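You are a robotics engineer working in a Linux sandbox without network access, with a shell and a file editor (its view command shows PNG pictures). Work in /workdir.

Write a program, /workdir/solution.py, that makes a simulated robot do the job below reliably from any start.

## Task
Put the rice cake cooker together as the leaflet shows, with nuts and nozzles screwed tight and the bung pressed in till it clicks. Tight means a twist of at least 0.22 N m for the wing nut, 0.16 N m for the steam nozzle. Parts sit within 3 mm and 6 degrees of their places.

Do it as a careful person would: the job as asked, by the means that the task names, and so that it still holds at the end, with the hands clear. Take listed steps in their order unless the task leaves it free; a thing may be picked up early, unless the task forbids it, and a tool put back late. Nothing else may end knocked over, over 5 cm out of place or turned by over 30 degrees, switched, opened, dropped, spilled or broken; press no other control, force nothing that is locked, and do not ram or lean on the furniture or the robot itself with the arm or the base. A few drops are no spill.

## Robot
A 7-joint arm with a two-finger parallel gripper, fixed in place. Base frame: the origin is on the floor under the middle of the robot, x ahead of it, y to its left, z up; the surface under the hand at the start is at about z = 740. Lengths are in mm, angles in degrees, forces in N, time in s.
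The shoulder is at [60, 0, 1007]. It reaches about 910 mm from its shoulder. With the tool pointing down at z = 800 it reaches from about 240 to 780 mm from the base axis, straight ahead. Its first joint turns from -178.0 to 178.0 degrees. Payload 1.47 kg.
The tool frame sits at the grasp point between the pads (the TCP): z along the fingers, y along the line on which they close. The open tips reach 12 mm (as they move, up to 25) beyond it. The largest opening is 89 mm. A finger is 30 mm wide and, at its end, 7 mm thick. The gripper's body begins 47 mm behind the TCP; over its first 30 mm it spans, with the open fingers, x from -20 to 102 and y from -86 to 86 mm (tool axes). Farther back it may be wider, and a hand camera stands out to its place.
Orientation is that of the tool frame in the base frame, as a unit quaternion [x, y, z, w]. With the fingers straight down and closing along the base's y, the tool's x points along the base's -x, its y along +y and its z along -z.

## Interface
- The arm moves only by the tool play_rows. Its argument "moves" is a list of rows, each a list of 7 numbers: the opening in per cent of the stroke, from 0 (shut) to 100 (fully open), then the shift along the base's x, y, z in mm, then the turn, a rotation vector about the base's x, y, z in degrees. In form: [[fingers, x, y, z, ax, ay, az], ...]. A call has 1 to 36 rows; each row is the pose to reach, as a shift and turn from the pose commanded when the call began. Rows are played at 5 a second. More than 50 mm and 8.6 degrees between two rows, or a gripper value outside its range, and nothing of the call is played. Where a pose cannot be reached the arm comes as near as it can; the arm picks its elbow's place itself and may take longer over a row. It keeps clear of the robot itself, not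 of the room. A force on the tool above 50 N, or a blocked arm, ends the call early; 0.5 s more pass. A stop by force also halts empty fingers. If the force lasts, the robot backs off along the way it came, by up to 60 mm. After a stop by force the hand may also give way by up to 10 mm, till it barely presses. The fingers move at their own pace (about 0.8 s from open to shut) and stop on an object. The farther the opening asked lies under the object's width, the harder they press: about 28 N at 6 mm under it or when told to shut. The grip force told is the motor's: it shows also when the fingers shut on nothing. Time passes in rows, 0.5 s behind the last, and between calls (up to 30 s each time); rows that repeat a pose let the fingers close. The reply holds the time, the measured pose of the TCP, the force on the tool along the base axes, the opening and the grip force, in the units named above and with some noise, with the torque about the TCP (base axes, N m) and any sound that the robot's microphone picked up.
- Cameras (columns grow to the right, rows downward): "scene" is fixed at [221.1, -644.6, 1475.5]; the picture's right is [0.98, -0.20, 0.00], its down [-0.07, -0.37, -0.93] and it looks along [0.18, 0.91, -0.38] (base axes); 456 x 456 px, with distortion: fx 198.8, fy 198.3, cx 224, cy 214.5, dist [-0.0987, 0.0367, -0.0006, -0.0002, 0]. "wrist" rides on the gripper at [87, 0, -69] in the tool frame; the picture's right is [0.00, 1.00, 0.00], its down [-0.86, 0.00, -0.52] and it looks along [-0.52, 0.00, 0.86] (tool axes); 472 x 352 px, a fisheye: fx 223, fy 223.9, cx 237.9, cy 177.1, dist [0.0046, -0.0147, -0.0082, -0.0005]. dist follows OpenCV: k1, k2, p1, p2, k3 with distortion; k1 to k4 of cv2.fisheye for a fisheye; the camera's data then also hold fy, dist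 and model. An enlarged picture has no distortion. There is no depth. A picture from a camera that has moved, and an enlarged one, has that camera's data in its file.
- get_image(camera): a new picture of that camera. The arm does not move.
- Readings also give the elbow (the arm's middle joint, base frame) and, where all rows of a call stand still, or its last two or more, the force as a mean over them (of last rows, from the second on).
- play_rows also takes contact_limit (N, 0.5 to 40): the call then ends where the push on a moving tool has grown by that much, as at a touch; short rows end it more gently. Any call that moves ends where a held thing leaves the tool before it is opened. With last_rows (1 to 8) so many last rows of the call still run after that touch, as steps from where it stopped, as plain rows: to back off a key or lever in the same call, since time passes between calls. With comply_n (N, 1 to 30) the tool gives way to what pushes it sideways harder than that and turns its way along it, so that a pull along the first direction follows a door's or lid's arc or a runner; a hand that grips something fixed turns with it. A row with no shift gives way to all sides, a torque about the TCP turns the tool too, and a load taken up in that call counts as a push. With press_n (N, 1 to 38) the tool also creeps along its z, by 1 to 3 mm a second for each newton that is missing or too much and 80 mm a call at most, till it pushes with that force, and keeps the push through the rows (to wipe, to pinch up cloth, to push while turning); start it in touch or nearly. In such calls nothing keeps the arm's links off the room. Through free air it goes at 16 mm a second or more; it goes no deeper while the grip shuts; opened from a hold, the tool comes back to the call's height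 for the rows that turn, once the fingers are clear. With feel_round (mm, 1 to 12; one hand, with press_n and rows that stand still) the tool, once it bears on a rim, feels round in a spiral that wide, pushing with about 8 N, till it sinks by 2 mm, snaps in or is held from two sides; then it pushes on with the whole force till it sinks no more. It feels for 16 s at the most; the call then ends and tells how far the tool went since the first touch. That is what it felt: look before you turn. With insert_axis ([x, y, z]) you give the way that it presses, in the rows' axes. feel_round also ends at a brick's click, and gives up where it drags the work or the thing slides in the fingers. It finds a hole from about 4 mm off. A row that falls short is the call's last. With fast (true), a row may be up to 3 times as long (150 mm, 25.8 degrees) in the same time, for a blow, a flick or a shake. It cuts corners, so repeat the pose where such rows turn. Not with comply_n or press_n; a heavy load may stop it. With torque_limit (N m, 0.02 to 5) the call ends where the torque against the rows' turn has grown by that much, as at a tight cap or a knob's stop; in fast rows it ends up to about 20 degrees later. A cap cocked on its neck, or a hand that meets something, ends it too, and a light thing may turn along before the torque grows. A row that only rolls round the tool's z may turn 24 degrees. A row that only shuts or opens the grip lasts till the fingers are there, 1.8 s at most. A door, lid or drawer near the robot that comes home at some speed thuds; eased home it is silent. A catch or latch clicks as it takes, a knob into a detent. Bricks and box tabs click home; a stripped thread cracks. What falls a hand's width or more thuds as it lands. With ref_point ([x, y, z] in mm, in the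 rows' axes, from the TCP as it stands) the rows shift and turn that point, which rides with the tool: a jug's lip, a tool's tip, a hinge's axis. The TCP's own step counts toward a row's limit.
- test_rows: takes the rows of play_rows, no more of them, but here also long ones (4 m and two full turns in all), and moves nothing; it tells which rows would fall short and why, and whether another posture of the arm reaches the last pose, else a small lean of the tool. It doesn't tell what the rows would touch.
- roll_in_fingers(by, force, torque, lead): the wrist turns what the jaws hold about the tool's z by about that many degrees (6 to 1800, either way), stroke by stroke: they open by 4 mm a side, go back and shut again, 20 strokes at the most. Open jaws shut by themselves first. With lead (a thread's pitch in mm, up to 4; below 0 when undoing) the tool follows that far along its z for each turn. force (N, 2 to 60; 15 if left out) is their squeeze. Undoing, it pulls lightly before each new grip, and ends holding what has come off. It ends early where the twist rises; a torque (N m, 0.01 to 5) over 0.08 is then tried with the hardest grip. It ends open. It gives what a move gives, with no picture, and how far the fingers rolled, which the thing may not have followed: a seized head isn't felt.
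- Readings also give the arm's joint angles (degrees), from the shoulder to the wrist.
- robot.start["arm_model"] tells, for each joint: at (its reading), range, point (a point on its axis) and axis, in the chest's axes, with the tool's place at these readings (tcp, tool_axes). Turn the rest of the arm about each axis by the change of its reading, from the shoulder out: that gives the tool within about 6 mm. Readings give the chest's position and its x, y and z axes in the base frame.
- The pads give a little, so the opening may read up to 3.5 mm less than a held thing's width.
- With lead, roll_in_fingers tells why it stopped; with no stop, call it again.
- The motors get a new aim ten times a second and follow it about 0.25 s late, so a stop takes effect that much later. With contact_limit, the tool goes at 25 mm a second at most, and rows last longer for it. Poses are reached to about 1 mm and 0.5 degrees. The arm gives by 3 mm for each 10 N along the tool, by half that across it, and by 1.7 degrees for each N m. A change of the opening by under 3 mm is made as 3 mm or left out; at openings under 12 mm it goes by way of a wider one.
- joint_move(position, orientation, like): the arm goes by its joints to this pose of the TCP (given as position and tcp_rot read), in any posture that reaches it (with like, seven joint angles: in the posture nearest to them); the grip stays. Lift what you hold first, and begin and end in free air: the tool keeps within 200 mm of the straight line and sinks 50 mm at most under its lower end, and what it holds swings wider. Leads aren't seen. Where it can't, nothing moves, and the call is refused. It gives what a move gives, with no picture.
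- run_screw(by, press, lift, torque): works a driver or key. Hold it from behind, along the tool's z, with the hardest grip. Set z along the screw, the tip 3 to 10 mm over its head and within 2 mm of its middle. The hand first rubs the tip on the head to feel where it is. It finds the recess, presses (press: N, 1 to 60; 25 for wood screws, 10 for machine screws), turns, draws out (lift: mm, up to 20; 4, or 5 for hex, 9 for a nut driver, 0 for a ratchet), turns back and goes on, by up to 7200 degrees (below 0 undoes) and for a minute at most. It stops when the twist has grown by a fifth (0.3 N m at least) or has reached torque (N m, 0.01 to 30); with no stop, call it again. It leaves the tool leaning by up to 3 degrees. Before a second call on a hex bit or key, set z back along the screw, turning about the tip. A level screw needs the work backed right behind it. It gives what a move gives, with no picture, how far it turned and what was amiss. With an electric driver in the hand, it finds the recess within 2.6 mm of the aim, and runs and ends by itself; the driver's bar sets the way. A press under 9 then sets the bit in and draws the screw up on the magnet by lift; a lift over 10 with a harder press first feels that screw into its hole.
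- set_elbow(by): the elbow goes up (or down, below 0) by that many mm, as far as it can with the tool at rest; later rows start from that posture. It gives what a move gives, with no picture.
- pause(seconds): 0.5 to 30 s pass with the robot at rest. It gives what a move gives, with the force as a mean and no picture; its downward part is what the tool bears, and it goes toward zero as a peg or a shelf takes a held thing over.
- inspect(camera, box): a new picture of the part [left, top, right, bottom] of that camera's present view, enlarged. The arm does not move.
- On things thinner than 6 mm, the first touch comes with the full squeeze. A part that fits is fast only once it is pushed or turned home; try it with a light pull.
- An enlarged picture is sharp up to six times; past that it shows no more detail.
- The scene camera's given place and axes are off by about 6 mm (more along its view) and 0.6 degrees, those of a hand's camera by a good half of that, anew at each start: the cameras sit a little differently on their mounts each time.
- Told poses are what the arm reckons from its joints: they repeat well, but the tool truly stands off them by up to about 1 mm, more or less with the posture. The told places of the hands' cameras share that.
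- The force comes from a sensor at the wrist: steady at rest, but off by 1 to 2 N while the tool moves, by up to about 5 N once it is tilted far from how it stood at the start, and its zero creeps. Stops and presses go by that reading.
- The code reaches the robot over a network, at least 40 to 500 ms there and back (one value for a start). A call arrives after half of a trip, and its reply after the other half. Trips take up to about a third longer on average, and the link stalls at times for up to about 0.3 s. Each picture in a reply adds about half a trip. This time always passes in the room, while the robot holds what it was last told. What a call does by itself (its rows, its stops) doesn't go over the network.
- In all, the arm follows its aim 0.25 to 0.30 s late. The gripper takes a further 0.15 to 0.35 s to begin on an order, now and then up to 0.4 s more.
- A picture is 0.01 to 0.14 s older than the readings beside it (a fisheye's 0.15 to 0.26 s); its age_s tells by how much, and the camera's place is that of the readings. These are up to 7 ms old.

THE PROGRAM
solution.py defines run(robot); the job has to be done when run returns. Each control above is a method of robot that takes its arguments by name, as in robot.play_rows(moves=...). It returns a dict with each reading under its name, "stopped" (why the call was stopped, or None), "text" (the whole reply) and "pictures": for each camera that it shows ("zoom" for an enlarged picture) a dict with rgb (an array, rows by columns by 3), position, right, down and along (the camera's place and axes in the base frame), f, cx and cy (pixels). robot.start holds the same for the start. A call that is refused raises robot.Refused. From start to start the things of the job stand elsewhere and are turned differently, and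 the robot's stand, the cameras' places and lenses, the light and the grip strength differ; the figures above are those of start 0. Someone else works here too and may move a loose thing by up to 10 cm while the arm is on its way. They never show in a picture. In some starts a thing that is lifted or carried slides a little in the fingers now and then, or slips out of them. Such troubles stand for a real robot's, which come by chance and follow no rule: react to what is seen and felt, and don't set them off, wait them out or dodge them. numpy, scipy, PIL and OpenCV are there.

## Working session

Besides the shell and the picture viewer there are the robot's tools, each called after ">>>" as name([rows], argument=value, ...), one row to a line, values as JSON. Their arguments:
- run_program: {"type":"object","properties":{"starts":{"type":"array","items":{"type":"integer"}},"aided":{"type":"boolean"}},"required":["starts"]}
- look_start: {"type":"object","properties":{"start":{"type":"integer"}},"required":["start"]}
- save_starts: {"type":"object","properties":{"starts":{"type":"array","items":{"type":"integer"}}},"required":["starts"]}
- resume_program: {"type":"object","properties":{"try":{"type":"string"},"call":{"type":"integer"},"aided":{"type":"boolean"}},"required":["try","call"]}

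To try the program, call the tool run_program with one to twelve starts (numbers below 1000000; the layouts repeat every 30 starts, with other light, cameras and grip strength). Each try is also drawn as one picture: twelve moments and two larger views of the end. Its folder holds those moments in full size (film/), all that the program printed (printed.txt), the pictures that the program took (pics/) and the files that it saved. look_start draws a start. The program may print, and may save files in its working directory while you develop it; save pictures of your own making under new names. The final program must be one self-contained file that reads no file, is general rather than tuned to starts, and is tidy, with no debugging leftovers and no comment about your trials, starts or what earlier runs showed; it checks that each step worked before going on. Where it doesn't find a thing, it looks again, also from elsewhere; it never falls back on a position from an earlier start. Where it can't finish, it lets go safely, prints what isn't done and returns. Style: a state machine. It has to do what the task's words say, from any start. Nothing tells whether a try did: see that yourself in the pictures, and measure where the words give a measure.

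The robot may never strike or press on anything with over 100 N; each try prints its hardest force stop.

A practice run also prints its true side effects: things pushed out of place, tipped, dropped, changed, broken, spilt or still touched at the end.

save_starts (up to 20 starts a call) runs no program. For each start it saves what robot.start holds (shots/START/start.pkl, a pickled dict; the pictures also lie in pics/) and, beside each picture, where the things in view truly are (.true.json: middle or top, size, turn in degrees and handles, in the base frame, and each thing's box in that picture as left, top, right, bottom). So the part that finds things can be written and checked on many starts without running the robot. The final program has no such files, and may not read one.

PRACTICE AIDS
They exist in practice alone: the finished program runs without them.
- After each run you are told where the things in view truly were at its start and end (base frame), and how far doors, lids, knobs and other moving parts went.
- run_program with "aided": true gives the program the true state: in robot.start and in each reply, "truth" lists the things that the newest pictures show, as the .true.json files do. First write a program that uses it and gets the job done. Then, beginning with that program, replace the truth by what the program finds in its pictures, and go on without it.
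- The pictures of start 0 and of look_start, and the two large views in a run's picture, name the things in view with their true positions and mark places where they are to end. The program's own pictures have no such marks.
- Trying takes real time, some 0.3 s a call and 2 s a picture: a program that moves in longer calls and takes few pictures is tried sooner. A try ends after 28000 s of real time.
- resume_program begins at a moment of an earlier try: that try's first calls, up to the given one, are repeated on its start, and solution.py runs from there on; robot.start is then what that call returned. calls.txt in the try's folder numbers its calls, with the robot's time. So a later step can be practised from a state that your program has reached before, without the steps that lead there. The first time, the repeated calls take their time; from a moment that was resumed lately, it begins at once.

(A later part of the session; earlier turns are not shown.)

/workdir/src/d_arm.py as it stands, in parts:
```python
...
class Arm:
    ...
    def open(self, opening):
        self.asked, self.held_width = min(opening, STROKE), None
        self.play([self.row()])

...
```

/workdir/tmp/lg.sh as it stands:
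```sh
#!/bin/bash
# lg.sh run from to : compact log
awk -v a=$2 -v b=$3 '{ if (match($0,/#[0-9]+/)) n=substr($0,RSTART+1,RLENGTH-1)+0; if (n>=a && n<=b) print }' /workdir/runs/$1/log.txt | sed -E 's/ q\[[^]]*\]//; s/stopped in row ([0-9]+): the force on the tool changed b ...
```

>>> run_program(starts=[126,127,128,129,130,131,132,133,134,135,136,137], aided=true)

```text
start 126: the program ran to its end; ended at 1862 s after 769 calls; force stops 0; side effects: none; picture: runs/052_start126/film.png
truly, at the start (base frame, mm): cooker drum middle [404.0, 479.0, 800.0], turned -138.0 degrees; splash plate middle [577.0, 325.0, 786.0], turned -134.0 degrees; sealing ring middle [460.0, 184.0, 744.0], turned -45.0 degrees; cooker lid middle [205.0, 749.0, 755.0], turned 168.0 degrees; bamboo tube middle [104.0, 444.0, 795.0], turned 62.0 degrees; bamboo tube middle [93.0, 606.0, 795.0], turned -141.0 degrees; bamboo tube middle [98.0, 536.0, 795.0], turned 15.0 degrees; wing nut middle [21.0, 495.0, 748.0], turned 98.0 degrees; wing nut middle [717.0, 170.0, 748.0], turned -27.0 degrees; steam nozzle middle [218.0, 409.0, 751.0], turned 177.0 degrees; steam nozzle middle [184.0, 503.0, 751.0], turned -30.0 degrees; steam nozzle middle [319.0, 224.0, 751.0], turned -43.0 degrees; filler bung middle [646.0, 155.0, 755.0], turned -138.0 degrees
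truly, at the end (base frame, mm): cooker drum middle [402.0, 481.0, 800.0], turned -147.0 degrees; sealing ring middle [400.0, 480.0, 844.0], turned 2.0 degrees; cooker lid middle [400.0, 480.0, 863.0], turned 33.0 degrees; bamboo tube middle [441.0, 507.0, 940.0], turned 5.0 degrees; bamboo tube middle [400.0, 480.0, 940.0], turned -170.0 degrees; bamboo tube middle [357.0, 453.0, 940.0], turned -39.0 degrees; wing nut middle [454.0, 396.0, 863.0], turned 176.0 degrees; wing nut middle [345.0, 563.0, 863.0], turned 13.0 degrees; steam nozzle middle [400.0, 480.0, 891.0], turned -19.0 degrees; steam nozzle middle [358.0, 453.0, 891.0], turned -62.0 degrees; steam nozzle middle [442.0, 507.0, 891.0], turned -35.0 degrees; filler bung middle [494.0, 540.0, 843.0], turned -120.0 degrees
Trouble in transfer: the part slipped out of the fingers
Trouble in pick: the part slipped out of the fingers
The cooker is together.

start 127: the program ran to its end; ended at 1625 s after 733 calls; force stops 0; side effects: none; picture: runs/052_start127/film.png
truly, at the start (base frame, mm): cooker drum middle [340.0, -348.0, 800.0], turned -134.0 degrees; splash plate middle [236.0, -583.0, 786.0], turned -132.0 degrees; sealing ring middle [66.0, -465.0, 744.0], turned -156.0 degrees; cooker lid middle [663.0, -279.0, 755.0], turned 141.0 degrees; bamboo tube middle [532.0, -82.0, 795.0], turned -41.0 degrees; bamboo tube middle [497.0, 15.0, 795.0], turned -76.0 degrees; bamboo tube middle [550.0, -163.0, 795.0], turned 87.0 degrees; wing nut middle [397.0, -156.0, 748.0], turned 148.0 degrees; wing nut middle [319.0, -161.0, 748.0], turned -143.0 degrees; steam nozzle middle [444.0, -477.0, 751.0], turned 156.0 degrees; steam nozzle middle [463.0, -180.0, 751.0],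 turned -159.0 degrees; steam nozzle middle [455.0, -105.0, 751.0], turned 70.0 degrees; filler bung middle [215.0, -740.0, 755.0], turned -68.0 degrees
truly, at the end (base frame, mm): cooker drum middle [337.0, -342.0, 800.0], turned -138.0 degrees; sealing ring middle [336.0, -343.0, 844.0], turned -119.0 degrees; cooker lid middle [335.0, -343.0, 863.0], turned 42.0 degrees; bamboo tube middle [373.0, -310.0, 940.0], turned 10.0 degrees; bamboo tube middle [298.0, -376.0, 940.0], turned 144.0 degrees; bamboo tube middle [336.0, -342.0, 940.0], turned -18.0 degrees; wing nut middle [402.0, -418.0, 863.0], turned -96.0 degrees; wing nut middle [269.0, -269.0, 863.0], turned -80.0 degrees; steam nozzle middle [298.0, -376.0, 891.0], turned -143.0 degrees; steam nozzle middle [373.0, -310.0, 891.0], turned -115.0 degrees; steam nozzle middle [335.0, -343.0, 891.0], turned -158.0 degrees; filler bung middle [419.0, -269.0, 843.0], turned 51.0 degrees
Trouble in pick: the sealing ring is not where it was
The cooker is together.

start 128: the program ran to its end; ended at 1293 s after 638 calls; force stops 0; side effects: none; picture: runs/052_start128/film.png
truly, at the start (base frame, mm): cooker drum middle [426.0, 399.0, 800.0], turned -55.0 degrees; splash plate middle [619.0, 277.0, 786.0], turned 135.0 degrees; sealing ring middle [606.0, 24.0, 744.0], turned 28.0 degrees; cooker lid middle [296.0, 692.0, 755.0], turned -147.0 degrees; bamboo tube middle [153.0, 440.0, 795.0], turned 142.0 degrees; bamboo tube middle [24.0, 555.0, 795.0], turned 58.0 degrees; bamboo tube middle [117.0, 601.0, 795.0], turned 122.0 degrees; wing nut middle [42.0, 473.0, 748.0], turned 151.0 degrees; wing nut middle [407.0, 170.0, 751.0], turned 18.0 degrees; steam nozzle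 middle [285.0, 286.0, 751.0], turned -78.0 degrees; steam nozzle middle [186.0, 494.0, 751.0], turned 23.0 degrees; steam nozzle middle [187.0, 351.0, 751.0], turned -163.0 degrees; filler bung middle [535.0, 157.0, 755.0], turned -53.0 degrees
truly, at the end (base frame, mm): cooker drum middle [419.0, 409.0, 800.0], turned -78.0 degrees; sealing ring middle [420.0, 406.0, 844.0], turned 49.0 degrees; cooker lid middle [419.0, 406.0, 863.0], turned -78.0 degrees; bamboo tube middle [430.0, 357.0, 940.0], turned 166.0 degrees; bamboo tube middle [419.0, 406.0, 940.0], turned 66.0 degrees; bamboo tube middle [408.0, 454.0, 940.0], turned 139.0 degrees; wing nut middle [517.0, 427.0, 863.0], turned -37.0 degrees; wing nut middle [322.0, 386.0, 863.0], turned -172.0 degrees; steam nozzle middle [429.0, 357.0, 891.0], turned -29.0 degrees; steam nozzle middle [409.0, 454.0, 891.0], turned -89.0 degrees; steam nozzle middle [419.0, 406.0, 891.0], turned -112.0 degrees; filler bung middle [396.0, 516.0, 843.0], turned 30.0 degrees
The cooker is together.

start 129: the program ran to its end; ended at 1418 s after 665 calls; force stops 0; side effects: none; picture: runs/052_start129/film.png
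truly, at the start (base frame, mm): cooker drum middle [310.0, 464.0, 800.0], turned 137.0 degrees; splash plate middle [566.0, 395.0, 786.0], turned -43.0 degrees; sealing ring middle [455.0, 228.0, 744.0], turned -150.0 degrees; cooker lid middle [173.0, 779.0, 755.0], turned -148.0 degrees; bamboo tube middle [-68.0, 685.0, 795.0], turned 36.0 degrees; bamboo tube middle [26.0, 611.0, 795.0], turned -99.0 degrees; bamboo tube middle [180.0, 567.0, 795.0], turned -138.0 degrees; wing nut middle [26.0, 528.0, 748.0], turned -9.0 degrees; wing nut middle [120.0, 601.0, 748.0], turned 13.0 degrees; steam nozzle middle [53.0, 456.0, 751.0], turned 167.0 degrees; steam nozzle middle [193.0, 351.0, 751.0], turned 80.0 degrees; steam nozzle middle [122.0, 406.0, 751.0], turned 91.0 degrees; filler bung middle [622.0, 173.0, 755.0], turned -96.0 degrees
truly, at the end (base frame, mm): cooker drum middle [315.0, 467.0, 800.0], turned 127.0 degrees; sealing ring middle [314.0, 469.0, 844.0], turned -129.0 degrees; cooker lid middle [314.0, 469.0, 863.0], turned 127.0 degrees; bamboo tube middle [284.0, 509.0, 940.0], turned 61.0 degrees; bamboo tube middle [344.0, 429.0, 940.0], turned -65.0 degrees; bamboo tube middle [314.0, 470.0, 940.0], turned -149.0 degrees; wing nut middle [393.0, 529.0, 863.0], turned -154.0 degrees; wing nut middle [233.0, 409.0, 863.0], turned -17.0 degrees; steam nozzle middle [344.0, 429.0, 891.0], turned -51.0 degrees; steam nozzle middle [284.0, 509.0, 891.0], turned 25.0 degrees; steam nozzle middle [314.0, 469.0, 891.0], turned -47.0 degrees; filler bung middle [380.0, 379.0, 843.0], turned 14.0 degrees
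The cooker is together.

start 130: the program ran to its end; ended at 1108 s after 535 calls; force stops 0; side effects: none; picture: runs/052_start130/film.png
truly, at the start (base frame, mm): cooker drum middle [449.0, 440.0, 800.0], turned -134.0 degrees; splash plate middle [706.0, 323.0, 786.0], turned 67.0 degrees; sealing ring middle [496.0, 133.0, 744.0], turned 129.0 degrees; cooker lid middle [287.0, 715.0, 755.0], turned -22.0 degrees; bamboo tube middle [254.0, 494.0, 795.0], turned -84.0 degrees; bamboo tube middle [82.0, 589.0, 795.0], turned -72.0 degrees; bamboo tube middle [154.0, 592.0, 795.0], turned -129.0 degrees; wing nut middle [120.0, 512.0, 748.0], turned 42.0 degrees; wing nut middle [650.0, 163.0, 748.0], turned 43.0 degrees; steam nozzle middle [205.0, 358.0, 751.0], turned -151.0 degrees; steam nozzle middle [157.0, 442.0, 751.0], turned 98.0 degrees; steam nozzle middle [328.0, 240.0, 751.0], turned -166.0 degrees; filler bung middle [723.0, 110.0, 755.0], turned 67.0 degrees
truly, at the end (base frame, mm): cooker drum middle [449.0, 440.0, 800.0], turned -134.0 degrees; splash plate middle [447.0, 437.0, 791.0], turned 88.0 degrees; sealing ring middle [446.0, 437.0, 844.0], turned -145.0 degrees; cooker lid middle [287.0, 715.0, 755.0], turned -22.0 degrees; bamboo tube middle [254.0, 494.0, 795.0], turned -84.0 degrees; bamboo tube middle [82.0, 589.0, 795.0], turned -72.0 degrees; bamboo tube middle [154.0, 592.0, 795.0], turned -129.0 degrees; wing nut middle [120.0, 512.0, 748.0], turned 42.0 degrees; wing nut middle [650.0, 163.0, 748.0], turned 43.0 degrees; steam nozzle middle [205.0, 358.0, 751.0], turned -151.0 degrees; steam nozzle middle [157.0, 442.0, 751.0], turned 98.0 degrees; steam nozzle middle [328.0, 240.0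, 751.0], turned -166.0 degrees; filler bung middle [723.0, 110.0, 755.0], turned 67.0 degrees
Trouble in pick: the sealing ring is not where it was
Trouble in reseat: the part slipped out of the fingers
Trouble in choose: there is no way to take the sealing ring
Trouble in choose: there is no way to take the sealing ring
Trouble in choose: there is no way to take the sealing ring
Trouble in choose: there is no way to take the sealing ring
Trouble in choose: there is no way to take the sealing ring
Trouble in choose: there is no way to take the sealing ring
Trouble in choose: there is no way to take the sealing ring
Not done: sealing ring, lid, wing nut, wing nut, steam nozzle, steam nozzle, steam nozzle, bung, bamboo tube, bamboo tube, bamboo tube

start 131: the program ran to its end; ended at 1434 s after 734 calls; force stops 0; side effects: none; picture: runs/052_start131/film.png
truly, at the start (base frame, mm): cooker drum middle [451.0, 313.0, 800.0], turned -45.0 degrees; splash plate middle [713.0, 227.0, 786.0], turned 45.0 degrees; sealing ring middle [669.0, -23.0, 744.0], turned -29.0 degrees; cooker lid middle [308.0, 605.0, 755.0], turned -119.0 degrees; bamboo tube middle [148.0, 413.0, 795.0], turned -79.0 degrees; bamboo tube middle [238.0, 323.0, 795.0], turned -136.0 degrees; bamboo tube middle [179.0, 502.0, 795.0], turned -64.0 degrees; wing nut middle [472.0, 94.0, 748.0], turned 130.0 degrees; steam nozzle middle [627.0, 385.0, 751.0], turned 63.0 degrees; steam nozzle middle [546.0, 163.0, 751.0], turned -102.0 degrees; steam nozzle middle [277.0, 238.0, 751.0], turned -101.0 degrees; filler bung middle [845.0, 93.0, 755.0], turned -67.0 degrees
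truly, at the end (base frame, mm): cooker drum middle [450.0, 315.0, 800.0], turned -45.0 degrees; sealing ring middle [453.0, 313.0, 844.0], turned 12.0 degrees; cooker lid middle [453.0, 313.0, 863.0], turned 135.0 degrees; bamboo tube middle [453.0, 314.0, 940.0], turned 158.0 degrees; bamboo tube middle [488.0, 278.0, 940.0], turned 119.0 degrees; bamboo tube middle [417.0, 349.0, 940.0], turned 174.0 degrees; wing nut middle [382.0, 242.0, 863.0], turned 14.0 degrees; wing nut middle [523.0, 384.0, 863.0], turned -1.0 degrees; steam nozzle middle [488.0, 278.0, 891.0], turned -47.0 degrees; steam nozzle middle [417.0, 348.0, 891.0], turned -40.0 degrees; steam nozzle middle [453.0, 313.0, 891.0], turned -48.0 degrees; filler bung middle [373.0, 392.0, 843.0], turned -81.0 degrees
Trouble in transfer: the part slipped out of the fingers
The cooker is together.

start 132: the program ran to its end; ended at 2346 s after 1161 calls; force stops 0; side effects: none; picture: runs/052_start132/film.png
truly, at the start (base frame, mm): cooker drum middle [500.0, -73.0, 800.0], turned -88.0 degrees; splash plate middle [603.0, -317.0, 786.0], turned 4.0 degrees; sealing ring middle [393.0, -395.0, 744.0], turned -27.0 degrees; cooker lid middle [518.0, 180.0, 755.0], turned 91.0 degrees; bamboo tube middle [344.0, 203.0, 795.0], turned -28.0 degrees; bamboo tube middle [563.0, 369.0, 795.0], turned 17.0 degrees; bamboo tube middle [405.0, 317.0, 795.0], turned 50.0 degrees; wing nut middle [333.0, 261.0, 748.0], turned -30.0 degrees; wing nut middle [310.0, -193.0, 748.0], turned 96.0 degrees; steam nozzle middle [324.0, 54.0, 751.0], turned 79.0 degrees; steam nozzle middle [358.0, 113.0, 751.0], turned -153.0 degrees; steam nozzle middle [334.0, -57.0, 751.0],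 turned 18.0 degrees; filler bung middle [671.0, -118.0, 755.0], turned 37.0 degrees
truly, at the end (base frame, mm): cooker drum middle [495.0, -66.0, 800.0], turned -100.0 degrees; sealing ring middle [495.0, -69.0, 844.0], turned 1.0 degrees; cooker lid middle [495.0, -69.0, 863.0], turned -101.0 degrees; bamboo tube middle [486.0, -118.0, 940.0], turned -171.0 degrees; bamboo tube middle [504.0, -20.0, 940.0], turned 50.0 degrees; bamboo tube middle [495.0, -69.0, 940.0], turned 86.0 degrees; wing nut middle [593.0, -87.0, 863.0], turned -63.0 degrees; wing nut middle [396.0, -51.0, 863.0], turned 132.0 degrees; steam nozzle middle [495.0, -69.0, 891.0], turned -119.0 degrees; steam nozzle middle [504.0, -20.0, 891.0], turned -71.0 degrees; steam nozzle middle [485.0, -118.0, 891.0], turned 43.0 degrees; filler bung middle [515.0, 41.0, 843.0], turned 172.0 degrees
Trouble in pick: the part slipped out of the fingers
Trouble in pick: the wing nut is not where it was
Trouble in carry: the part slipped out of the fingers
Trouble in carry: the part slipped out of the fingers
Trouble in transfer: the part slipped out of the fingers
Trouble in carry: the part slipped out of the fingers
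Trouble in transfer: the part slipped out of the fingers
Trouble in carry: the part slipped out of the fingers
The cooker is together.

start 133: the program ran to its end; ended at 1308 s after 639 calls; force stops 0; side effects: none; picture: runs/052_start133/film.png
truly, at the start (base frame, mm): cooker drum middle [380.0, 384.0, 800.0], turned -45.0 degrees; splash plate middle [657.0, 346.0, 786.0], turned -26.0 degrees; sealing ring middle [483.0, 153.0, 744.0], turned -139.0 degrees; cooker lid middle [265.0, 650.0, 755.0], turned 109.0 degrees; bamboo tube middle [136.0, 509.0, 795.0], turned 39.0 degrees; bamboo tube middle [481.0, 515.0, 795.0], turned -126.0 degrees; bamboo tube middle [50.0, 568.0, 795.0], turned 97.0 degrees; wing nut middle [201.0, 328.0, 748.0], turned 50.0 degrees; wing nut middle [621.0, 58.0, 748.0], turned 34.0 degrees; steam nozzle middle [283.0, 214.0, 751.0], turned -91.0 degrees; steam nozzle middle [225.0, 266.0, 751.0], turned -111.0 degrees; steam nozzle middle [335.0, 185.0, 751.0], turned -139.0 degrees; filler bung middle [698.0, 204.0, 755.0], turned 80.0 degrees
truly, at the end (base frame, mm): cooker drum middle [374.0, 385.0, 800.0], turned -54.0 degrees; sealing ring middle [376.0, 382.0, 844.0], turned -118.0 degrees; cooker lid middle [376.0, 382.0, 863.0], turned 126.0 degrees; bamboo tube middle [406.0, 342.0, 940.0], turned 84.0 degrees; bamboo tube middle [377.0, 382.0, 940.0], turned -51.0 degrees; bamboo tube middle [347.0, 422.0, 940.0], turned 132.0 degrees; wing nut middle [456.0, 442.0, 863.0], turned 167.0 degrees; wing nut middle [295.0, 323.0, 863.0], turned -158.0 degrees; steam nozzle middle [376.0, 382.0, 891.0], turned -35.0 degrees; steam nozzle middle [346.0, 422.0, 891.0], turned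 -14.0 degrees; steam nozzle middle [406.0, 342.0, 891.0], turned -36.0 degrees; filler bung middle [309.0, 473.0, 843.0], turned -174.0 degrees
The cooker is together.

start 134: the program ran to its end; ended at 1553 s after 796 calls; force stops 0; side effects: none; picture: runs/052_start134/film.png
truly, at the start (base frame, mm): cooker drum middle [398.0, 489.0, 800.0], turned -48.0 degrees; splash plate middle [667.0, 407.0, 786.0], turned 98.0 degrees; sealing ring middle [541.0, 198.0, 744.0], turned -3.0 degrees; cooker lid middle [275.0, 699.0, 755.0], turned -42.0 degrees; bamboo tube middle [29.0, 620.0, 795.0], turned 9.0 degrees; bamboo tube middle [14.0, 719.0, 795.0], turned 63.0 degrees; bamboo tube middle [119.0, 588.0, 795.0], turned -78.0 degrees; wing nut middle [195.0, 471.0, 748.0], turned 44.0 degrees; wing nut middle [370.0, 296.0, 748.0], turned 148.0 degrees; steam nozzle middle [148.0, 534.0, 751.0], turned 23.0 degrees; steam nozzle middle [306.0, 371.0, 751.0], turned -179.0 degrees; steam nozzle middle [212.0, 413.0, 751.0], turned 111.0 degrees; filler bung middle [701.0, 257.0, 755.0], turned -19.0 degrees
truly, at the end (base frame, mm): cooker drum middle [388.0, 500.0, 800.0], turned -64.0 degrees; cooker lid middle [390.0, 498.0, 863.0], turned -64.0 degrees; bamboo tube middle [368.0, 542.0, 940.0], turned 32.0 degrees; bamboo tube middle [413.0, 453.0, 940.0], turned 86.0 degrees; bamboo tube middle [391.0, 498.0, 940.0], turned -62.0 degrees; wing nut middle [299.0, 454.0, 863.0], turned 32.0 degrees; wing nut middle [479.0, 542.0, 863.0], turned -31.0 degrees; steam nozzle middle [368.0, 542.0, 891.0], turned 78.0 degrees; steam nozzle middle [412.0, 453.0, 891.0], turned -53.0 degrees; steam nozzle middle [390.0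, 498.0, 891.0], turned -92.0 degrees; filler bung middle [340.0, 598.0, 843.0], turned 76.0 degrees
Trouble in pick: the splash plate is not where it was
The cooker is together.

start 135: the program ran to its end; ended at 2018 s after 896 calls; force stops 0; side effects: none; picture: runs/052_start135/film.png
truly, at the start (base frame, mm): cooker drum middle [490.0, 103.0, 800.0], turned -90.0 degrees; splash plate middle [609.0, -181.0, 786.0], turned 26.0 degrees; sealing ring middle [378.0, -210.0, 744.0], turned -152.0 degrees; cooker lid middle [549.0, 404.0, 755.0], turned 86.0 degrees; bamboo tube middle [357.0, 332.0, 795.0], turned -136.0 degrees; bamboo tube middle [340.0, 405.0, 795.0], turned 129.0 degrees; bamboo tube middle [407.0, 539.0, 795.0], turned 118.0 degrees; wing nut middle [327.0, 270.0, 748.0], turned 30.0 degrees; wing nut middle [320.0, 139.0, 748.0], turned -9.0 degrees; steam nozzle middle [672.0, 80.0, 751.0], turned -79.0 degrees; steam nozzle middle [336.0, -10.0, 751.0], turned -117.0 degrees; steam nozzle middle [398.0, 270.0, 751.0], turned 34.0 degrees; filler bung middle [642.0, -336.0, 755.0], turned 153.0 degrees
truly, at the end (base frame, mm): cooker drum middle [485.0, 105.0, 800.0], turned -95.0 degrees; sealing ring middle [484.0, 102.0, 844.0], turned -111.0 degrees; cooker lid middle [483.0, 102.0, 863.0], turned 84.0 degrees; bamboo tube middle [478.0, 51.0, 940.0], turned -99.0 degrees; bamboo tube middle [488.0, 151.0, 940.0], turned 148.0 degrees; bamboo tube middle [483.0, 101.0, 940.0], turned 151.0 degrees; wing nut middle [385.0, 111.0, 863.0], turned 168.0 degrees; wing nut middle [584.0, 92.0, 863.0], turned 140.0 degrees; steam nozzle middle [488.0, 151.0, 891.0], turned -82.0 degrees; steam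 nozzle middle [483.0, 102.0, 891.0], turned -63.0 degrees; steam nozzle middle [478.0, 52.0, 891.0], turned -100.0 degrees; filler bung middle [495.0, 213.0, 843.0], turned -93.0 degrees
Trouble in pick: the splash plate is not where it was
Trouble in transfer: the part slipped out of the fingers
Trouble in transfer: the part slipped out of the fingers
Trouble in transfer: the part slipped out of the fingers
The cooker is together.

start 136: the program ran to its end; ended at 1827 s after 784 calls; force stops 0; side effects: none; picture: runs/052_start136/film.png
truly, at the start (base frame, mm): cooker drum middle [415.0, 348.0, 800.0], turned -45.0 degrees; splash plate middle [655.0, 256.0, 786.0], turned -46.0 degrees; sealing ring middle [550.0, 87.0, 744.0], turned 46.0 degrees; cooker lid middle [252.0, 640.0, 755.0], turned 46.0 degrees; bamboo tube middle [234.0, 394.0, 795.0], turned -60.0 degrees; bamboo tube middle [97.0, 612.0, 795.0], turned -20.0 degrees; bamboo tube middle [202.0, 463.0, 795.0], turned -73.0 degrees; wing nut middle [247.0, 306.0, 748.0], turned 64.0 degrees; wing nut middle [321.0, 489.0, 748.0], turned 113.0 degrees; steam nozzle middle [313.0, 236.0, 751.0], turned -171.0 degrees; steam nozzle middle [159.0, 547.0, 751.0], turned -85.0 degrees; steam nozzle middle [132.0, 444.0, 751.0], turned 175.0 degrees; filler bung middle [761.0, 208.0, 755.0], turned -117.0 degrees
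truly, at the end (base frame, mm): cooker drum middle [414.0, 354.0, 800.0], turned -52.0 degrees; sealing ring middle [416.0, 352.0, 844.0], turned 73.0 degrees; cooker lid middle [417.0, 352.0, 863.0], turned 128.0 degrees; bamboo tube middle [448.0, 313.0, 940.0], turned 3.0 degrees; bamboo tube middle [416.0, 352.0, 940.0], turned 22.0 degrees; bamboo tube middle [386.0, 391.0, 940.0], turned -17.0 degrees; wing nut middle [494.0, 414.0, 863.0], turned 176.0 degrees; wing nut middle [338.0, 290.0, 863.0], turned -180.0 degrees; steam nozzle middle [447.0, 313.0, 891.0], turned -67.0 degrees; steam nozzle middle [417.0, 352.0, 891.0], turned -57.0 degrees; steam nozzle middle [386.0, 391.0, 891.0], turned -64.0 degrees; filler bung middle [346.0, 440.0, 843.0], turned -4.0 degrees; cooker leaflet middle [826.0, 394.0, 873.0], turned -46.0 degrees
Trouble in transfer: the arm was stopped: stopped in row 4: the arm was blocked (arm near the robot's body); the commanded pose is now the measured one
The cooker is together.

start 137: the program ran to its end; ended at 1558 s after 782 calls; force stops 0; side effects: none; picture: runs/052_start137/film.png
truly, at the start (base frame, mm): cooker drum middle [524.0, 399.0, 800.0], turned 40.0 degrees; splash plate middle [696.0, 270.0, 786.0], turned -54.0 degrees; sealing ring middle [575.0, 71.0, 744.0], turned 16.0 degrees; cooker lid middle [343.0, 650.0, 755.0], turned -123.0 degrees; bamboo tube middle [134.0, 471.0, 795.0], turned -58.0 degrees; bamboo tube middle [162.0, 587.0, 795.0], turned 51.0 degrees; bamboo tube middle [266.0, 395.0, 795.0], turned -136.0 degrees; wing nut middle [171.0, 506.0, 748.0], turned 144.0 degrees; wing nut middle [370.0, 174.0, 748.0], turned -30.0 degrees; steam nozzle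 middle [243.0, 531.0, 751.0], turned 33.0 degrees; steam nozzle middle [384.0, 246.0, 751.0], turned -116.0 degrees; steam nozzle middle [301.0, 324.0, 751.0], turned -95.0 degrees; filler bung middle [798.0, 132.0, 755.0], turned 94.0 degrees
truly, at the end (base frame, mm): cooker drum middle [524.0, 395.0, 800.0], turned 24.0 degrees; sealing ring middle [526.0, 396.0, 844.0], turned 94.0 degrees; cooker lid middle [526.0, 396.0, 863.0], turned -156.0 degrees; bamboo tube middle [525.0, 396.0, 940.0], turned -116.0 degrees; bamboo tube middle [480.0, 375.0, 940.0], turned -6.0 degrees; bamboo tube middle [571.0, 416.0, 940.0], turned -178.0 degrees; wing nut middle [485.0, 487.0, 863.0], turned -7.0 degrees; wing nut middle [567.0, 305.0, 863.0], turned 176.0 degrees; steam nozzle middle [526.0, 396.0, 891.0], turned -84.0 degrees; steam nozzle middle [480.0, 375.0, 891.0], turned -162.0 degrees; steam nozzle middle [571.0, 417.0, 891.0], turned -30.0 degrees; filler bung middle [424.0, 350.0, 843.0], turned 108.0 degrees; cooker leaflet middle [884.0, 444.0, 873.0], turned -35.0 degrees
Trouble in transfer: the part slipped out of the fingers
Trouble in carry: the part slipped out of the fingers
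Trouble in transfer: the part slipped out of the fingers
The cooker is together.
```

```bash
cd /workdir; grep -E '^==|^!!|LOOSE|SEATED|FALLEN|HELD|FOOT' runs/052_start130/log.txt | cut -c1-200 | sed -n 14,62p
```

```text
    SEATED #68 splash plate 0.83 off [-0.1, 0.1, -0.1] tilt 0.2 nominal err[-1.5, 1.2, 0.0] yaw tilt 0/0
== #68 t132.0 choose seat splash plate 
== #68 t132.0 pick seat sealing ring sealing ring tilt 0 at [497.0, 135.0, 744.0] r457 lean 0 seat
!! TROUBLE pick the sealing ring is not where it was
== #75 t141.5 recover seat sealing ring 
== #75 t141.5 clear_hand seat sealing ring 
== #77 t146.8 survey seat sealing ring 
== #97 t173.8 find_cooker seat sealing ring 
== #111 t200.3 take_stock seat sealing ring 
    LOOSE #111 ring[515.0, 192.0]t0 lid[284.0, 717.0]t0 tube[153.0, 593.0]t0 tube[253.0, 495.0]t0 tube[81.0, 589.0]t0 zzle[326.0, 240.0]t102 zzle[156.0, 441.0]t102 zzle[203.0, 358.0]t102 bung[723.0, 1
== #111 t200.3 look_closer seat sealing ring 
== #111 t200.3 choose seat sealing ring 
== #111 t200.3 pick seat sealing ring sealing ring tilt 0 at [515.0, 192.0, 744.0] r494 lean 0 seat
== #122 t233.9 carry seat sealing ring 
== #126 t240.5 insert seat sealing ring 
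    HELD #128 sealing ring share 1.01 slid [0.0, 0.4, 0.4] [0.2, -0.1, 0.1] before err[-1.2, 0.3, 0.1] yaw tilt 0/0 after err[-0.9, 0.5, -0.0] yaw tilt 0/0
    FOOT #131 sealing ring 4.0
== #131 t252.0 release seat sealing ring 
== #133 t254.9 check seat sealing ring 
    SEATED #140 sealing ring 0.92 off [-1.1, -0.5, 2.3] tilt 1.5 nominal err[-0.4, 0.8, -2.0] yaw tilt 0/1
== #140 t263.0 reseat seat sealing ring 
!! TROUBLE reseat the part slipped out of the fingers
== #146 t278.1 recover seat sealing ring 
== #146 t278.1 clear_hand seat sealing ring 
== #147 t279.9 survey seat sealing ring 
== #164 t304.2 look_round seat sealing ring 
    FALLEN #186 sealing ring 7pic 0.87 at [444.0, 438.0, 843.0] err[-1.7, 0.7, -1.0] yaw tilt 0/0
== #186 t339.5 find_cooker seat sealing ring 
== #199 t363.2 take_stock seat sealing ring 
    LOOSE #199 lid[284.0, 714.0]t0 tube[252.0, 492.0]t0 tube[151.0, 592.0]t0 tube[80.0, 589.0]t0 zzle[155.0, 441.0]t102 zzle[203.0, 357.0]t102 zzle[326.0, 240.0]t102 bung[723.0, 111.0]t0  nut[118.0, 5
== #199 t363.2 look_closer seat sealing ring 
== #199 t363.2 choose seat sealing ring 
!! TROUBLE choose there is no way to take the sealing ring
== #199 t363.2 recover seat sealing ring 
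== #199 t363.2 clear_hand seat sealing ring 
== #201 t390.9 survey seat sealing ring 
== #220 t416.9 look_round seat sealing ring 
    FALLEN #243 sealing ring 7pic 0.86 at [444.0, 438.0, 843.0] err[-1.9, 0.7, -0.9] yaw tilt 0/0
== #243 t455.6 find_cooker seat sealing ring 
== #256 t479.4 take_stock seat sealing ring 
    LOOSE #256 lid[284.0, 717.0]t0 tube[254.0, 494.0]t0 tube[152.0, 593.0]t0 tube[80.0, 589.0]t0 zzle[156.0, 442.0]t102 zzle[325.0, 240.0]t102 zzle[203.0, 357.0]t102 bung[723.0, 111.0]t0  nut[119.0, 5
== #256 t479.4 look_closer seat sealing ring 
== #256 t479.4 choose seat sealing ring 
!! TROUBLE choose there is no way to take the sealing ring
== #256 t479.4 recover seat sealing ring 
== #256 t479.4 clear_hand seat sealing ring 
== #258 t510.6 survey seat sealing ring 
== #275 t535.0 look_round seat sealing ring 
    FALLEN #297 sealing ring 7pic 0.84 at [444.0, 438.0, 843.0] err[-1.8, 0.9, -1.0] yaw tilt 0/0
```

```bash
cd /workdir; n=$(grep -B1 'TROUBLE transfer' runs/052_start136/log.txt | head -1 | grep -oE '#[0-9]+' | head -1 | tr -d '#'); awk -v a=$((n-6)) -v b=$((n+6)) '{ if (match($0,/#[0-9]+/)) n=substr($0,RSTART+1,RLENGTH-1)+0; if (n>=a && n<=b) print }' runs/052_start136/log.txt | cut -c1-260; grep -E '^== .* pick' runs/052_start136/log.txt | cut -c1-150
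```

```text
  #401 t853.0 play 13 [42.8, 0.0, 0.0, -38.2, 0.0, 0.0, 0.0] {'contact_limit': 3} p[156.4, 549.7, 766.5] w37.9 F[-0.2, -0.2, 0.3] M0.0 q[77, 32, 1, 110, 15, 36, 96] stopped in row 13: the force on the tool changed by as much as was asked 
  #402 t854.1 play 1 [42.8, 0.0, 0.0, 0.9, 0.0, 0.0, 0.0]  p[156.7, 548.7, 767.3] w37.9 F[-0.3, -0.1, 0.1] M0.0 q[77, 31, 1, 111, 15, 36, 96]  
  #403 t856.0 play 2 [0.0, 0.0, 0.0, 0.0, 0.0, 0.0, 0.0]  p[156.7, 548.8, 767.4] w25.2 F[-0.25, -0.23, 0.08] M-0.01 q[77, 31, 1, 111, 15, 36, 96]  
  #404 t857.3 play 2 [0.0, 0.0, 0.0, 35.1, 0.0, 0.0, 0.0]  p[157.1, 548.5, 802.1] w25.2 F[-0.1, -0.2, -0.6] M0.0 q[77, 27, 1, 110, 14, 40, 97]  
  #405 t859.1 play 4 [0.0, 8.2, -4.9, 54.2, 0.0, 0.0, 0.0]  p[164.5, 544.0, 856.2] w25.2 F[-0.2, -0.2, -0.7] M-0.01 q[76, 21, 0, 109, 13, 47, 98]  
== #405 t859.1 transfer seat steam nozzle 
  #406 t864.9 play 20 [0.0, -140.9, 100.7, 67.2, 43.5, -60.5, 96.1]  p[23.5, 645.0, 924.2] w25.2 F[0.3, -0.2, -1.0] M0.05 q[110, 24, -22, 126, -18, -25, 34]  
  #407 t866.4 play 6 [0.0, -30.4, -10.0, -79.0, 7.9, -10.3, 9.8]  p[1.4, 637.3, 930.8] w25.2 F[0.2, -0.2, -1.3] M0.06 q[116, 25, -27, 129, -15, -33, 24] stopped in row 4: the arm was blocked (arm near the robot's body) {'stops so far': 1}
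!! TROUBLE transfer the arm was stopped: stopped in row 4: the arm was blocked (arm near the robot's body); the commanded pose is now the measured one
== #407 t866.4 recover seat steam nozzle 
== #407 t866.4 put_aside seat steam nozzle 
  #408 t871.0 play 16 [0.0, 214.1, -57.1, -131.4, -69.8, 4.5, -13.9]  p[216.4, 581.7, 800.6] w25.2 F[-0.1, 0.0, -0.3] M0.01 q[76, 44, -1, 79, 1, 66, 0]  {'stops so far': 1}
  #409 t872.1 play 1 [0.0, 0.0, 0.1, -10.0, -0.0, 0.0, -0.0]  p[216.7, 580.9, 789.9] w25.2 F[-0.1, -0.1, -0.6] M0.01 q[76, 45, -1, 80, 1, 65, 0]  {'stops so far': 1}
  #410 t875.1 play 12 [0.0, 0.0, 0.0, -34.0, -0.0, 0.0, -0.0] {'contact_limit': 3} p[216.8, 581.1, 767.3] w25.2 F[-0.1, 0.0, -0.1] M0.01 q[76, 47, -1, 80, 1, 63, 0] stopped in row 10: the force on the tool changed by as much as was asked {'stops so far': 1}
  #411 t876.7 play 1 [47.3, 0.0, 0.0, 0.0, 0.0, 0.0, 0.0]  p[216.8, 581.0, 767.2] w42.0 F[-0.11, -0.08, -0.11] M0.01 q[76, 47, -1, 80, 1, 63, 0]  {'stops so far': 1}
  #412 t878.7 play 5 [47.3, 0.0, 0.0, 80.1, -0.0, 0.0, -0.0]  p[216.5, 580.7, 846.9] w42.0 F[-0.1, -0.1, -0.4] M0.0 q[75, 41, 0, 77, 0, 72, 0]  {'stops so far': 1}
== #412 t878.7 survey seat steam nozzle 
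  #413 t880.7 play 1 [100.0, 0.0, 0.0, 0.0, 0.0, 0.0, 0.0]  p[216.6, 580.9, 847.7] w88.3 F[-0.12, -0.06, -0.14] M0.0 q[75, 41, 0, 77, 0, 72, 0]  {'stops so far': 1}
== #42 t69.0 pick seat splash plate splash plate tilt 0 at [656.0, 255.0, 786.0] r648 lean 0 seat
== #68 t133.5 pick seat sealing ring sealing ring tilt 0 at [551.0, 87.0, 744.0] r499 lean 0 seat
== #116 t217.2 pick seat lid lid tilt 0 at [251.0, 639.0, 755.0] r667 lean 0 seat
== #143 t265.3 pick seat wing nut wing nut tilt 90 at [321.0, 490.0, 748.0] r555 lean 36 to [295.0, 555.0, 748.0]
== #147 t275.2 pick seat wing nut wing nut tilt 90 at [321.0, 489.0, 748.0] r554 lean 36 to [295.0, 555.0, 749.0]
== #165 t309.0 pick seat wing nut wing nut tilt 90 at [306.0, 553.0, 748.0] r605 lean 0 to [-11.0, 671.0, 740.0]
== #184 t350.2 pick seat wing nut wing nut tilt 0 at [-11.0, 671.0, 751.0] r675 lean 0 seat
== #189 t356.7 pick seat wing nut wing nut tilt 0 at [-11.0, 666.0, 751.0] r670 lean 0 seat
== #237 t494.5 pick seat wing nut wing nut tilt 90 at [248.0, 306.0, 748.0] r359 lean 0 to [317.0, 556.0, 748.0]
== #258 t539.8 pick seat wing nut wing nut tilt 90 at [306.0, 553.0, 748.0] r605 lean 0 to [-11.0, 671.0, 740.0]
== #278 t582.0 pick seat wing nut wing nut tilt 0 at [-11.0, 671.0, 751.0] r675 lean 0 seat
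== #284 t589.9 pick seat wing nut wing nut tilt 0 at [-10.0, 666.0, 751.0] r669 lean 0 seat
== #391 t830.9 pick seat steam nozzle steam nozzle tilt 102 at [160.0, 549.0, 751.0] r558 lean 10 to [-7.0, 642.0, 740.0]
== #444 t928.8 pick seat steam nozzle steam nozzle tilt 102 at [218.0, 588.0, 751.0] r609 lean 18 to [-8.0, 644.0, 740.0]
== #461 t975.8 pick seat steam nozzle steam nozzle tilt 0 at [-8.0, 644.0, 760.0] r648 lean 0 seat
== #495 t1116.9 pick seat steam nozzle steam nozzle tilt 102 at [132.0, 446.0, 751.0] r452 lean 24 to [198.0, 589.0, 755.0]
== #515 t1162.2 pick seat steam nozzle steam nozzle tilt 102 at [217.0, 584.0, 751.0] r605 lean 18 to [-8.0, 644.0, 740.0]
== #533 t1197.3 pick seat steam nozzle steam nozzle tilt 0 at [-8.0, 644.0, 760.0] r648 lean 0 seat
== #567 t1338.5 pick seat steam nozzle steam nozzle tilt 102 at [313.0, 235.0, 751.0] r345 lean 44 to [545.0, 158.0, 755.0]
== #589 t1387.3 pick seat steam nozzle steam nozzle tilt 102 at [564.0, 164.0, 751.0] r530 lean 18 to [557.0, 162.0, 740.0]
== #607 t1421.5 pick seat steam nozzle steam nozzle tilt 0 at [557.0, 162.0, 760.0] r523 lean 0 seat
== #613 t1428.8 pick seat steam nozzle steam nozzle tilt 0 at [555.0, 169.0, 760.0] r523 lean 0 seat
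== #644 t1564.4 pick seat bung bung tilt 0 at [763.0, 209.0, 755.0] r733 lean 12 to [635.0, 187.0, 740.0]
== #660 t1596.4 pick seat bung bung tilt 0 at [635.0, 187.0, 755.0] r605 lean 0 seat
== #696 t1659.2 pick seat bamboo tube bamboo tube tilt 0 at [96.0, 615.0, 795.0] r616 lean 0 seat
== #725 t1711.4 pick seat bamboo tube bamboo tube tilt 0 at [202.0, 465.0, 795.0] r486 lean 0 seat
== #754 t1766.6 pick seat bamboo tube bamboo tube tilt 0 at [236.0, 393.0, 795.0] r431 lean 0 seat
```

```bash
cd /workdir; tmp/lg.sh 052_start130 128 147 220; grep -l "arm was blocked" runs/04[5-9]*/log.txt runs/05*/log.txt; python3 - <<'E'
import re,glob
for f in sorted(glob.glob('runs/04[79]*/log.txt')+glob.glob('runs/05[02]*/log.txt')):
    m=[(abs(q[0]),q) for l in open(f) for x in re.findall(r' q\[([^]]*)\]',l) if 'play' in l for q in [eval(x)]]
    big=[q for a,q in m if a>104]
    if big: print(f[5:-8],len(big),max(big,key=lambda q:abs(q[0])))
E
```

```text
 HELD #128 sealing ring share 1.01 slid [0,0.4,0.4] [0.2,-0.1,0.1] before err[-1.2,0.3,0.1] yaw tilt 0/0 after err[-0.9,0.5,0] yaw tilt 0/0
 #129 t245.7 play 1 [0,-0.9,-1,0,0.1,-0.2,0.1] p[518.6,461.8,930.1] w14.4 F[0,0.4,-0.7] M0.0 
 #130 t248.2 play 8 [0,0,0,-36.6,0,0,0] {cl4} p[518.1,462,893.2] w14.4 F[0,0.5,-0.6] M0.0 
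 #131 t252.0 play 16 [0,0,0,-30,0,0,0] {cl3} p[518.1,462.1,870.3] w14.4 F[-0.2,0,0] M0.01 TOUCH r15 
 FOOT #131 sealing ring 4.0
== #131 t252.0 release seat sealing ring 
 #132 t253.5 play 1 [33.8,0,0,0,0,0,0] p[518.1,462.1,870.3] w29.4 F[0.02,0.13,-0.04] M0.0 
 #133 t254.9 play 3 [33.8,0,0,60,0,0,0] p[517.5,462,930.4] w29.4 F[0.1,0.3,-0.3] M0.01 
== #133 t254.9 check seat sealing ring 
 #134 t256.4 play 1 [22.5,0,0,0,0,0,0] p[518.3,461.9,930.4] w19.5 F[0.12,0.42,-0.14] M0.0 
 #135 t257.9 join p[434.9,467.2,972] w19.5 F[0.2,0.2,0.1] M0.0 
 #138 t263.0 join p[476.6,430.8,973] w19.5 F[-0.1,0.4,-0.2] M-0.01 
 FIT #140 drumx3 2pic spr0 share 0.53 hits 284 moved [0.4,0.6,0] [0,0,0] before err[-1.6,-0.5,0] yaw-0.0 tilt 0/0 after err[-1.2,0.1,0] yaw-0.0 tilt 0/0
 SEATED #140 sealing ring 0.92 off [-1.1,-0.5,2.3] tilt 1.5 nominal err[-0.4,0.8,-2] yaw tilt 0/1
== #140 t263.0 reseat seat sealing ring 
 #141 t266.9 play 1 [33.8,0,0,0,0,0,0] p[476.6,430.9,972.8] w29.4 F[-0.01,0.39,-0.19] M-0.01 
 #142 t270.4 join p[516,460.5,932.9] w29.4 F[-0.1,0.2,0] M-0.01 
 #143 t271.6 play 1 [33.8,0.5,0.6,-25,0,0,0] p[516.2,460.5,907.6] w29.4 F[-0.1,0.1,-0.4] M-0.01 
 #144 t274.9 play 12 [33.8,0.7,0.8,-35,0,0,0] {cl3} p[517,461.7,873.1] w29.4 F[0,0.3,-0.1] M-0.01 
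 #145 t276.8 play 2 [0,0,0,0,0,0,0] p[517.4,461.4,872.9] w14.4 F[0.66,0.32,-0.17] M0.01 
 #146 t278.1 play 2 [0,-0.5,-0.7,29,0,0,0] p[516.9,461.2,901.9] w0.0 F[0.1,0.2,-0.2] M0.0 stopped in row 2: the held thing left the tool 
!! TROUBLE reseat the part slipped out of the fingers
== #146 t278.1 recover seat sealing ring 
== #146 t278.1 clear_hand seat sealing ring 
 #147 t279.9 play 1 [33.8,0,0,0,0,0,0] p[516.9,461.2,901.9] w30.1 F[0.08,0.29,-0.26] M0.01 
== #147 t279.9 survey seat sealing ring 
runs/052_start136/log.txt
047_start77 1 (110, 70, -60, 75, 14, 72, 103)
047_start93 1 (110, 40, -22, 126, -8, -47, 18)
049_start76 7 (111, 40, -19, 126, -7, -46, 16)
050_start106 18 (116, 30, -23, 122, -16, -33, 21)
050_start123 1 (110, 40, -22, 125, -9, -46, 19)
050_start125 13 (167, -17, -100, 169, 31, -17, 130)
052_start126 9 (107, 47, 2, 69, -38, 89, 129)
052_start128 6 (108, 41, -7, 120, -3, -43, 6)
052_start129 1 (110, -17, 1, 112, 0, 85, -69)
052_start136 16 (116, 25, -27, 129, -15, -33, 24)
052_start137 1 (110, 70, -60, 74, 14, 72, 103)
```

```bash
cd /workdir; n=$(grep -E 'q\[1[2-9][0-9],' runs/050_start125/log.txt | head -1 | grep -oE '#[0-9]+' | head -1 | tr -d '#'); awk -v a=$((n-8)) -v b=$((n+18)) '{ if (match($0,/#[0-9]+/)) n=substr($0,RSTART+1,RLENGTH-1)+0; if (n>=a && n<=b) print }' runs/050_start125/log.txt | grep -v REC | sed -E 's/\.0([],])/\1/g; s/, /,/g' | cut -c1-200; echo; n=$(grep -E 'q\[110, 70' runs/052_start137/log.txt | head -1 | grep -oE '#[0-9]+' | head -1 | tr -d '#'); awk -v a=$((n-3)) -v b=$((n+4)) '{ if (match($0,/#[0-9]+/)) n=substr($0,RSTART+1,RLENGTH-1)+0; if (n>=a && n<=b) print }' runs/052_start137/log.txt | grep -v REC | sed -E 's/\.0([],])/\1/g; s/, /,/g' | cut -c1-200
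```

```text
  #558 t1032.9 join    p[200.9,294.2,891] w62.3 F[-0.1,0.1,-0.6] M0.0 q[62,-38,2,172,18,24,151]  
  #559 t1034.0 join    p[200.7,293.7,851.3] w62.3 F[-0.1,0.4,-0.5] M-0.01 q[67,-29,-2,174,23,12,146]  
  #562 t1036.8 play 3 [69.8,2,24.2,-50.2,0,0,4]  p[203,318,801.1] w62.3 F[-0.3,-0.1,-0.9] M-0.02 q[116,-12,-45,169,40,-6,127]  
  #565 t1039.2 play 1 [69.8,0.1,-0.2,0,0,0,0.6]  p[203.1,317.7,800.9] w62.3 F[-0.4,-0.1,-0.9] M-0.03 q[116,-12,-46,169,40,-5,126]  
  #566 t1042.7 play 13 [69.8,0,0,-38.2,0,0,0] {'contact_limit': 3} p[202.8,317.7,765.2] w60.8 F[-0.3,-1.2,4] M-0.11 q[167,-17,-100,169,31,-17,130] stopped in row 13: the force on the tool changed by a
  #567 t1044.2 play 1 [69.8,0,0,3.4,0,0,0]  p[202.6,317.6,767.5] w62.3 F[-0.5,0.3,-0.7] M-0.03 q[164,-16,-97,169,31,-16,130]  
  #568 t1046.2 play 2 [0,0,0,0,0,0,0]  p[202.6,317.7,767.8] w43.7 F[-0.54,-0.01,-0.09] M-0.03 q[164,-16,-97,169,31,-16,130]  
  #569 t1047.3 play 2 [0,0,0,32.4,0,0,0]  p[202.5,317.2,800.6] w43.7 F[-0.6,0.1,-1.3] M-0.04 q[116,-12,-45,169,40,-5,126]  
  #570 t1048.8 play 4 [0,-2.9,-22.2,50.2,0,0,0]  p[200.5,294.9,850.6] w43.7 F[-0.6,0.2,-1.3] M-0.04 q[68,-28,-3,174,25,13,139]  
== #570 t1048.8 transfer seat steam nozzle 
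  #571 t1056.2 play 20 [0,302.7,-40.5,167.5,-0,-0,127.5]  p[502.5,255.6,1019] w43.7 F[-0.3,0,-0.7] M0.02 q[44,31,-21,66,8,108,-6]  
  #572 t1058.9 play 10 [0,-4.9,-2.8,-218.3,0,0,-0]  p[498.6,253.1,800.1] w43.7 F[-0.3,-0.2,-0.9] M0.0 q[45,39,-19,90,11,77,-8]  
  #573 t1059.8 play 1 [0,0,0,-10,-0,0,-0]  p[498.3,252.9,790.3] w43.7 F[0.1,-0.1,-0.9] M-0.01 q[45,40,-19,91,11,76,-8]  
  #574 t1062.6 play 12 [0,0,0,-34,-0,-0,-0] {'contact_limit': 3} p[497.6,252.4,768] w43.7 F[-0.1,-0.1,-0.7] M0.01 q[45,42,-18,91,12,73,-8] stopped in row 10: the force on the tool changed by as much a
  #575 t1063.9 play 1 [74.3,0,0,0,0,0,0]  p[497.6,252.4,768] w66.0 F[-0.17,-0.04,-0.62] M0.01 q[45,42,-18,91,12,73,-8]  
  #576 t1065.6 play 5 [74.3,0,0,80.4,-0,-0,-0]  p[497.7,252.2,848.6] w66.0 F[0,0,-0.7] M0.0 q[45,35,-19,89,9,82,-7]  
== #576 t1065.6 choose seat steam nozzle 
== #576 t1065.6 pick seat steam nozzle steam nozzle tilt 102 at [497,253,751] r505 lean 18 to [491,249,740]
  #577 t1067.2 play 1 [42.8,0,0,0,0,0,0]  p[497.7,252.3,848.5] w38.1 F[-0.03,0.05,-0.7] M0.0 q[45,35,-19,89,9,82,-7]  
  #578 t1069.0 join    p[493.9,268.7,856.2] w38.1 F[0.1,-0.2,-0.7] M0.01 q[37,21,1,109,-19,60,-53]  
  #581 t1071.9 play 3 [42.8,1.4,-16.6,-52.3,-0,0,-1.2]  p[495.6,251.9,803.3] w38.1 F[-0.2,0.1,-0.6] M0.02 q[36,25,0,112,-21,53,-51]  
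  #584 t1074.2 play 1 [42.8,-0.1,0.3,0,-0,-0,0]  p[495.5,252.1,803.5] w38.1 F[-0.1,0.1,-0.6] M0.01 q[36,25,0,112,-21,53,-51]  

  #206 t366.3 play 2 [0,0,0,24.4,0,0,0]  p[177.4,510.3,792.8] w34.1 F[0.5,1.3,-1.1] M0.12 q[59,45,6,86,29,81,-141]  
  #207 t367.7 play 4 [0,37.3,8.1,39.6,0,0,0]  p[213.8,518.4,831.9] w34.1 F[0.6,1.2,-1.3] M0.12 q[56,46,6,77,28,89,-139]  
== #207 t367.7 transfer seat wing nut 
  #208 t373.0 play 20 [0,63.5,-31.7,-3.3,-61.3,-54.7,-90.2]  p[278.3,486.6,828.9] w34.1 F[0.4,0.9,-0.6] M0.0 q[81,48,-23,72,13,92,-25]  
  #209 t377.6 play 20 [0,77.3,39.1,-28.7,23.4,-83.4,-105.9]  p[355,526.4,800] w34.1 F[0.4,0.6,-0.1] M-0.06 q[110,70,-60,74,14,72,103]  
  #210 t379.3 set_   {'by': 200} p[355,526.7,800.7] w34.1 F[0.5,0.3,0] M-0.06 q[81,53,-10,72,-32,78,127]  {'out of reach,approached as far as the arm can': 'row 1'}
  #211 t380.1 play 1 [0,0,0,-10,-0,0,-0]  p[355.3,525.9,790.5] w34.1 F[-0.1,0.7,0.1] M-0.04 q[81,54,-10,72,-32,77,128]  
  #212 t382.7 play 12 [0,0,0,-34,0,-0,0] {'contact_limit': 3} p[355.1,526.1,768.3] w34.1 F[0.3,0.6,0.9] M-0.05 q[81,56,-10,72,-32,75,129] stopped in row 10: the force on the tool changed by as much as
  #213 t383.9 play 1 [56.3,0,0,0,0,0,0]  p[355.1,526.1,768.3] w49.9 F[0.31,0.54,0.64] M-0.04 q[81,56,-10,72,-32,75,129]  
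```

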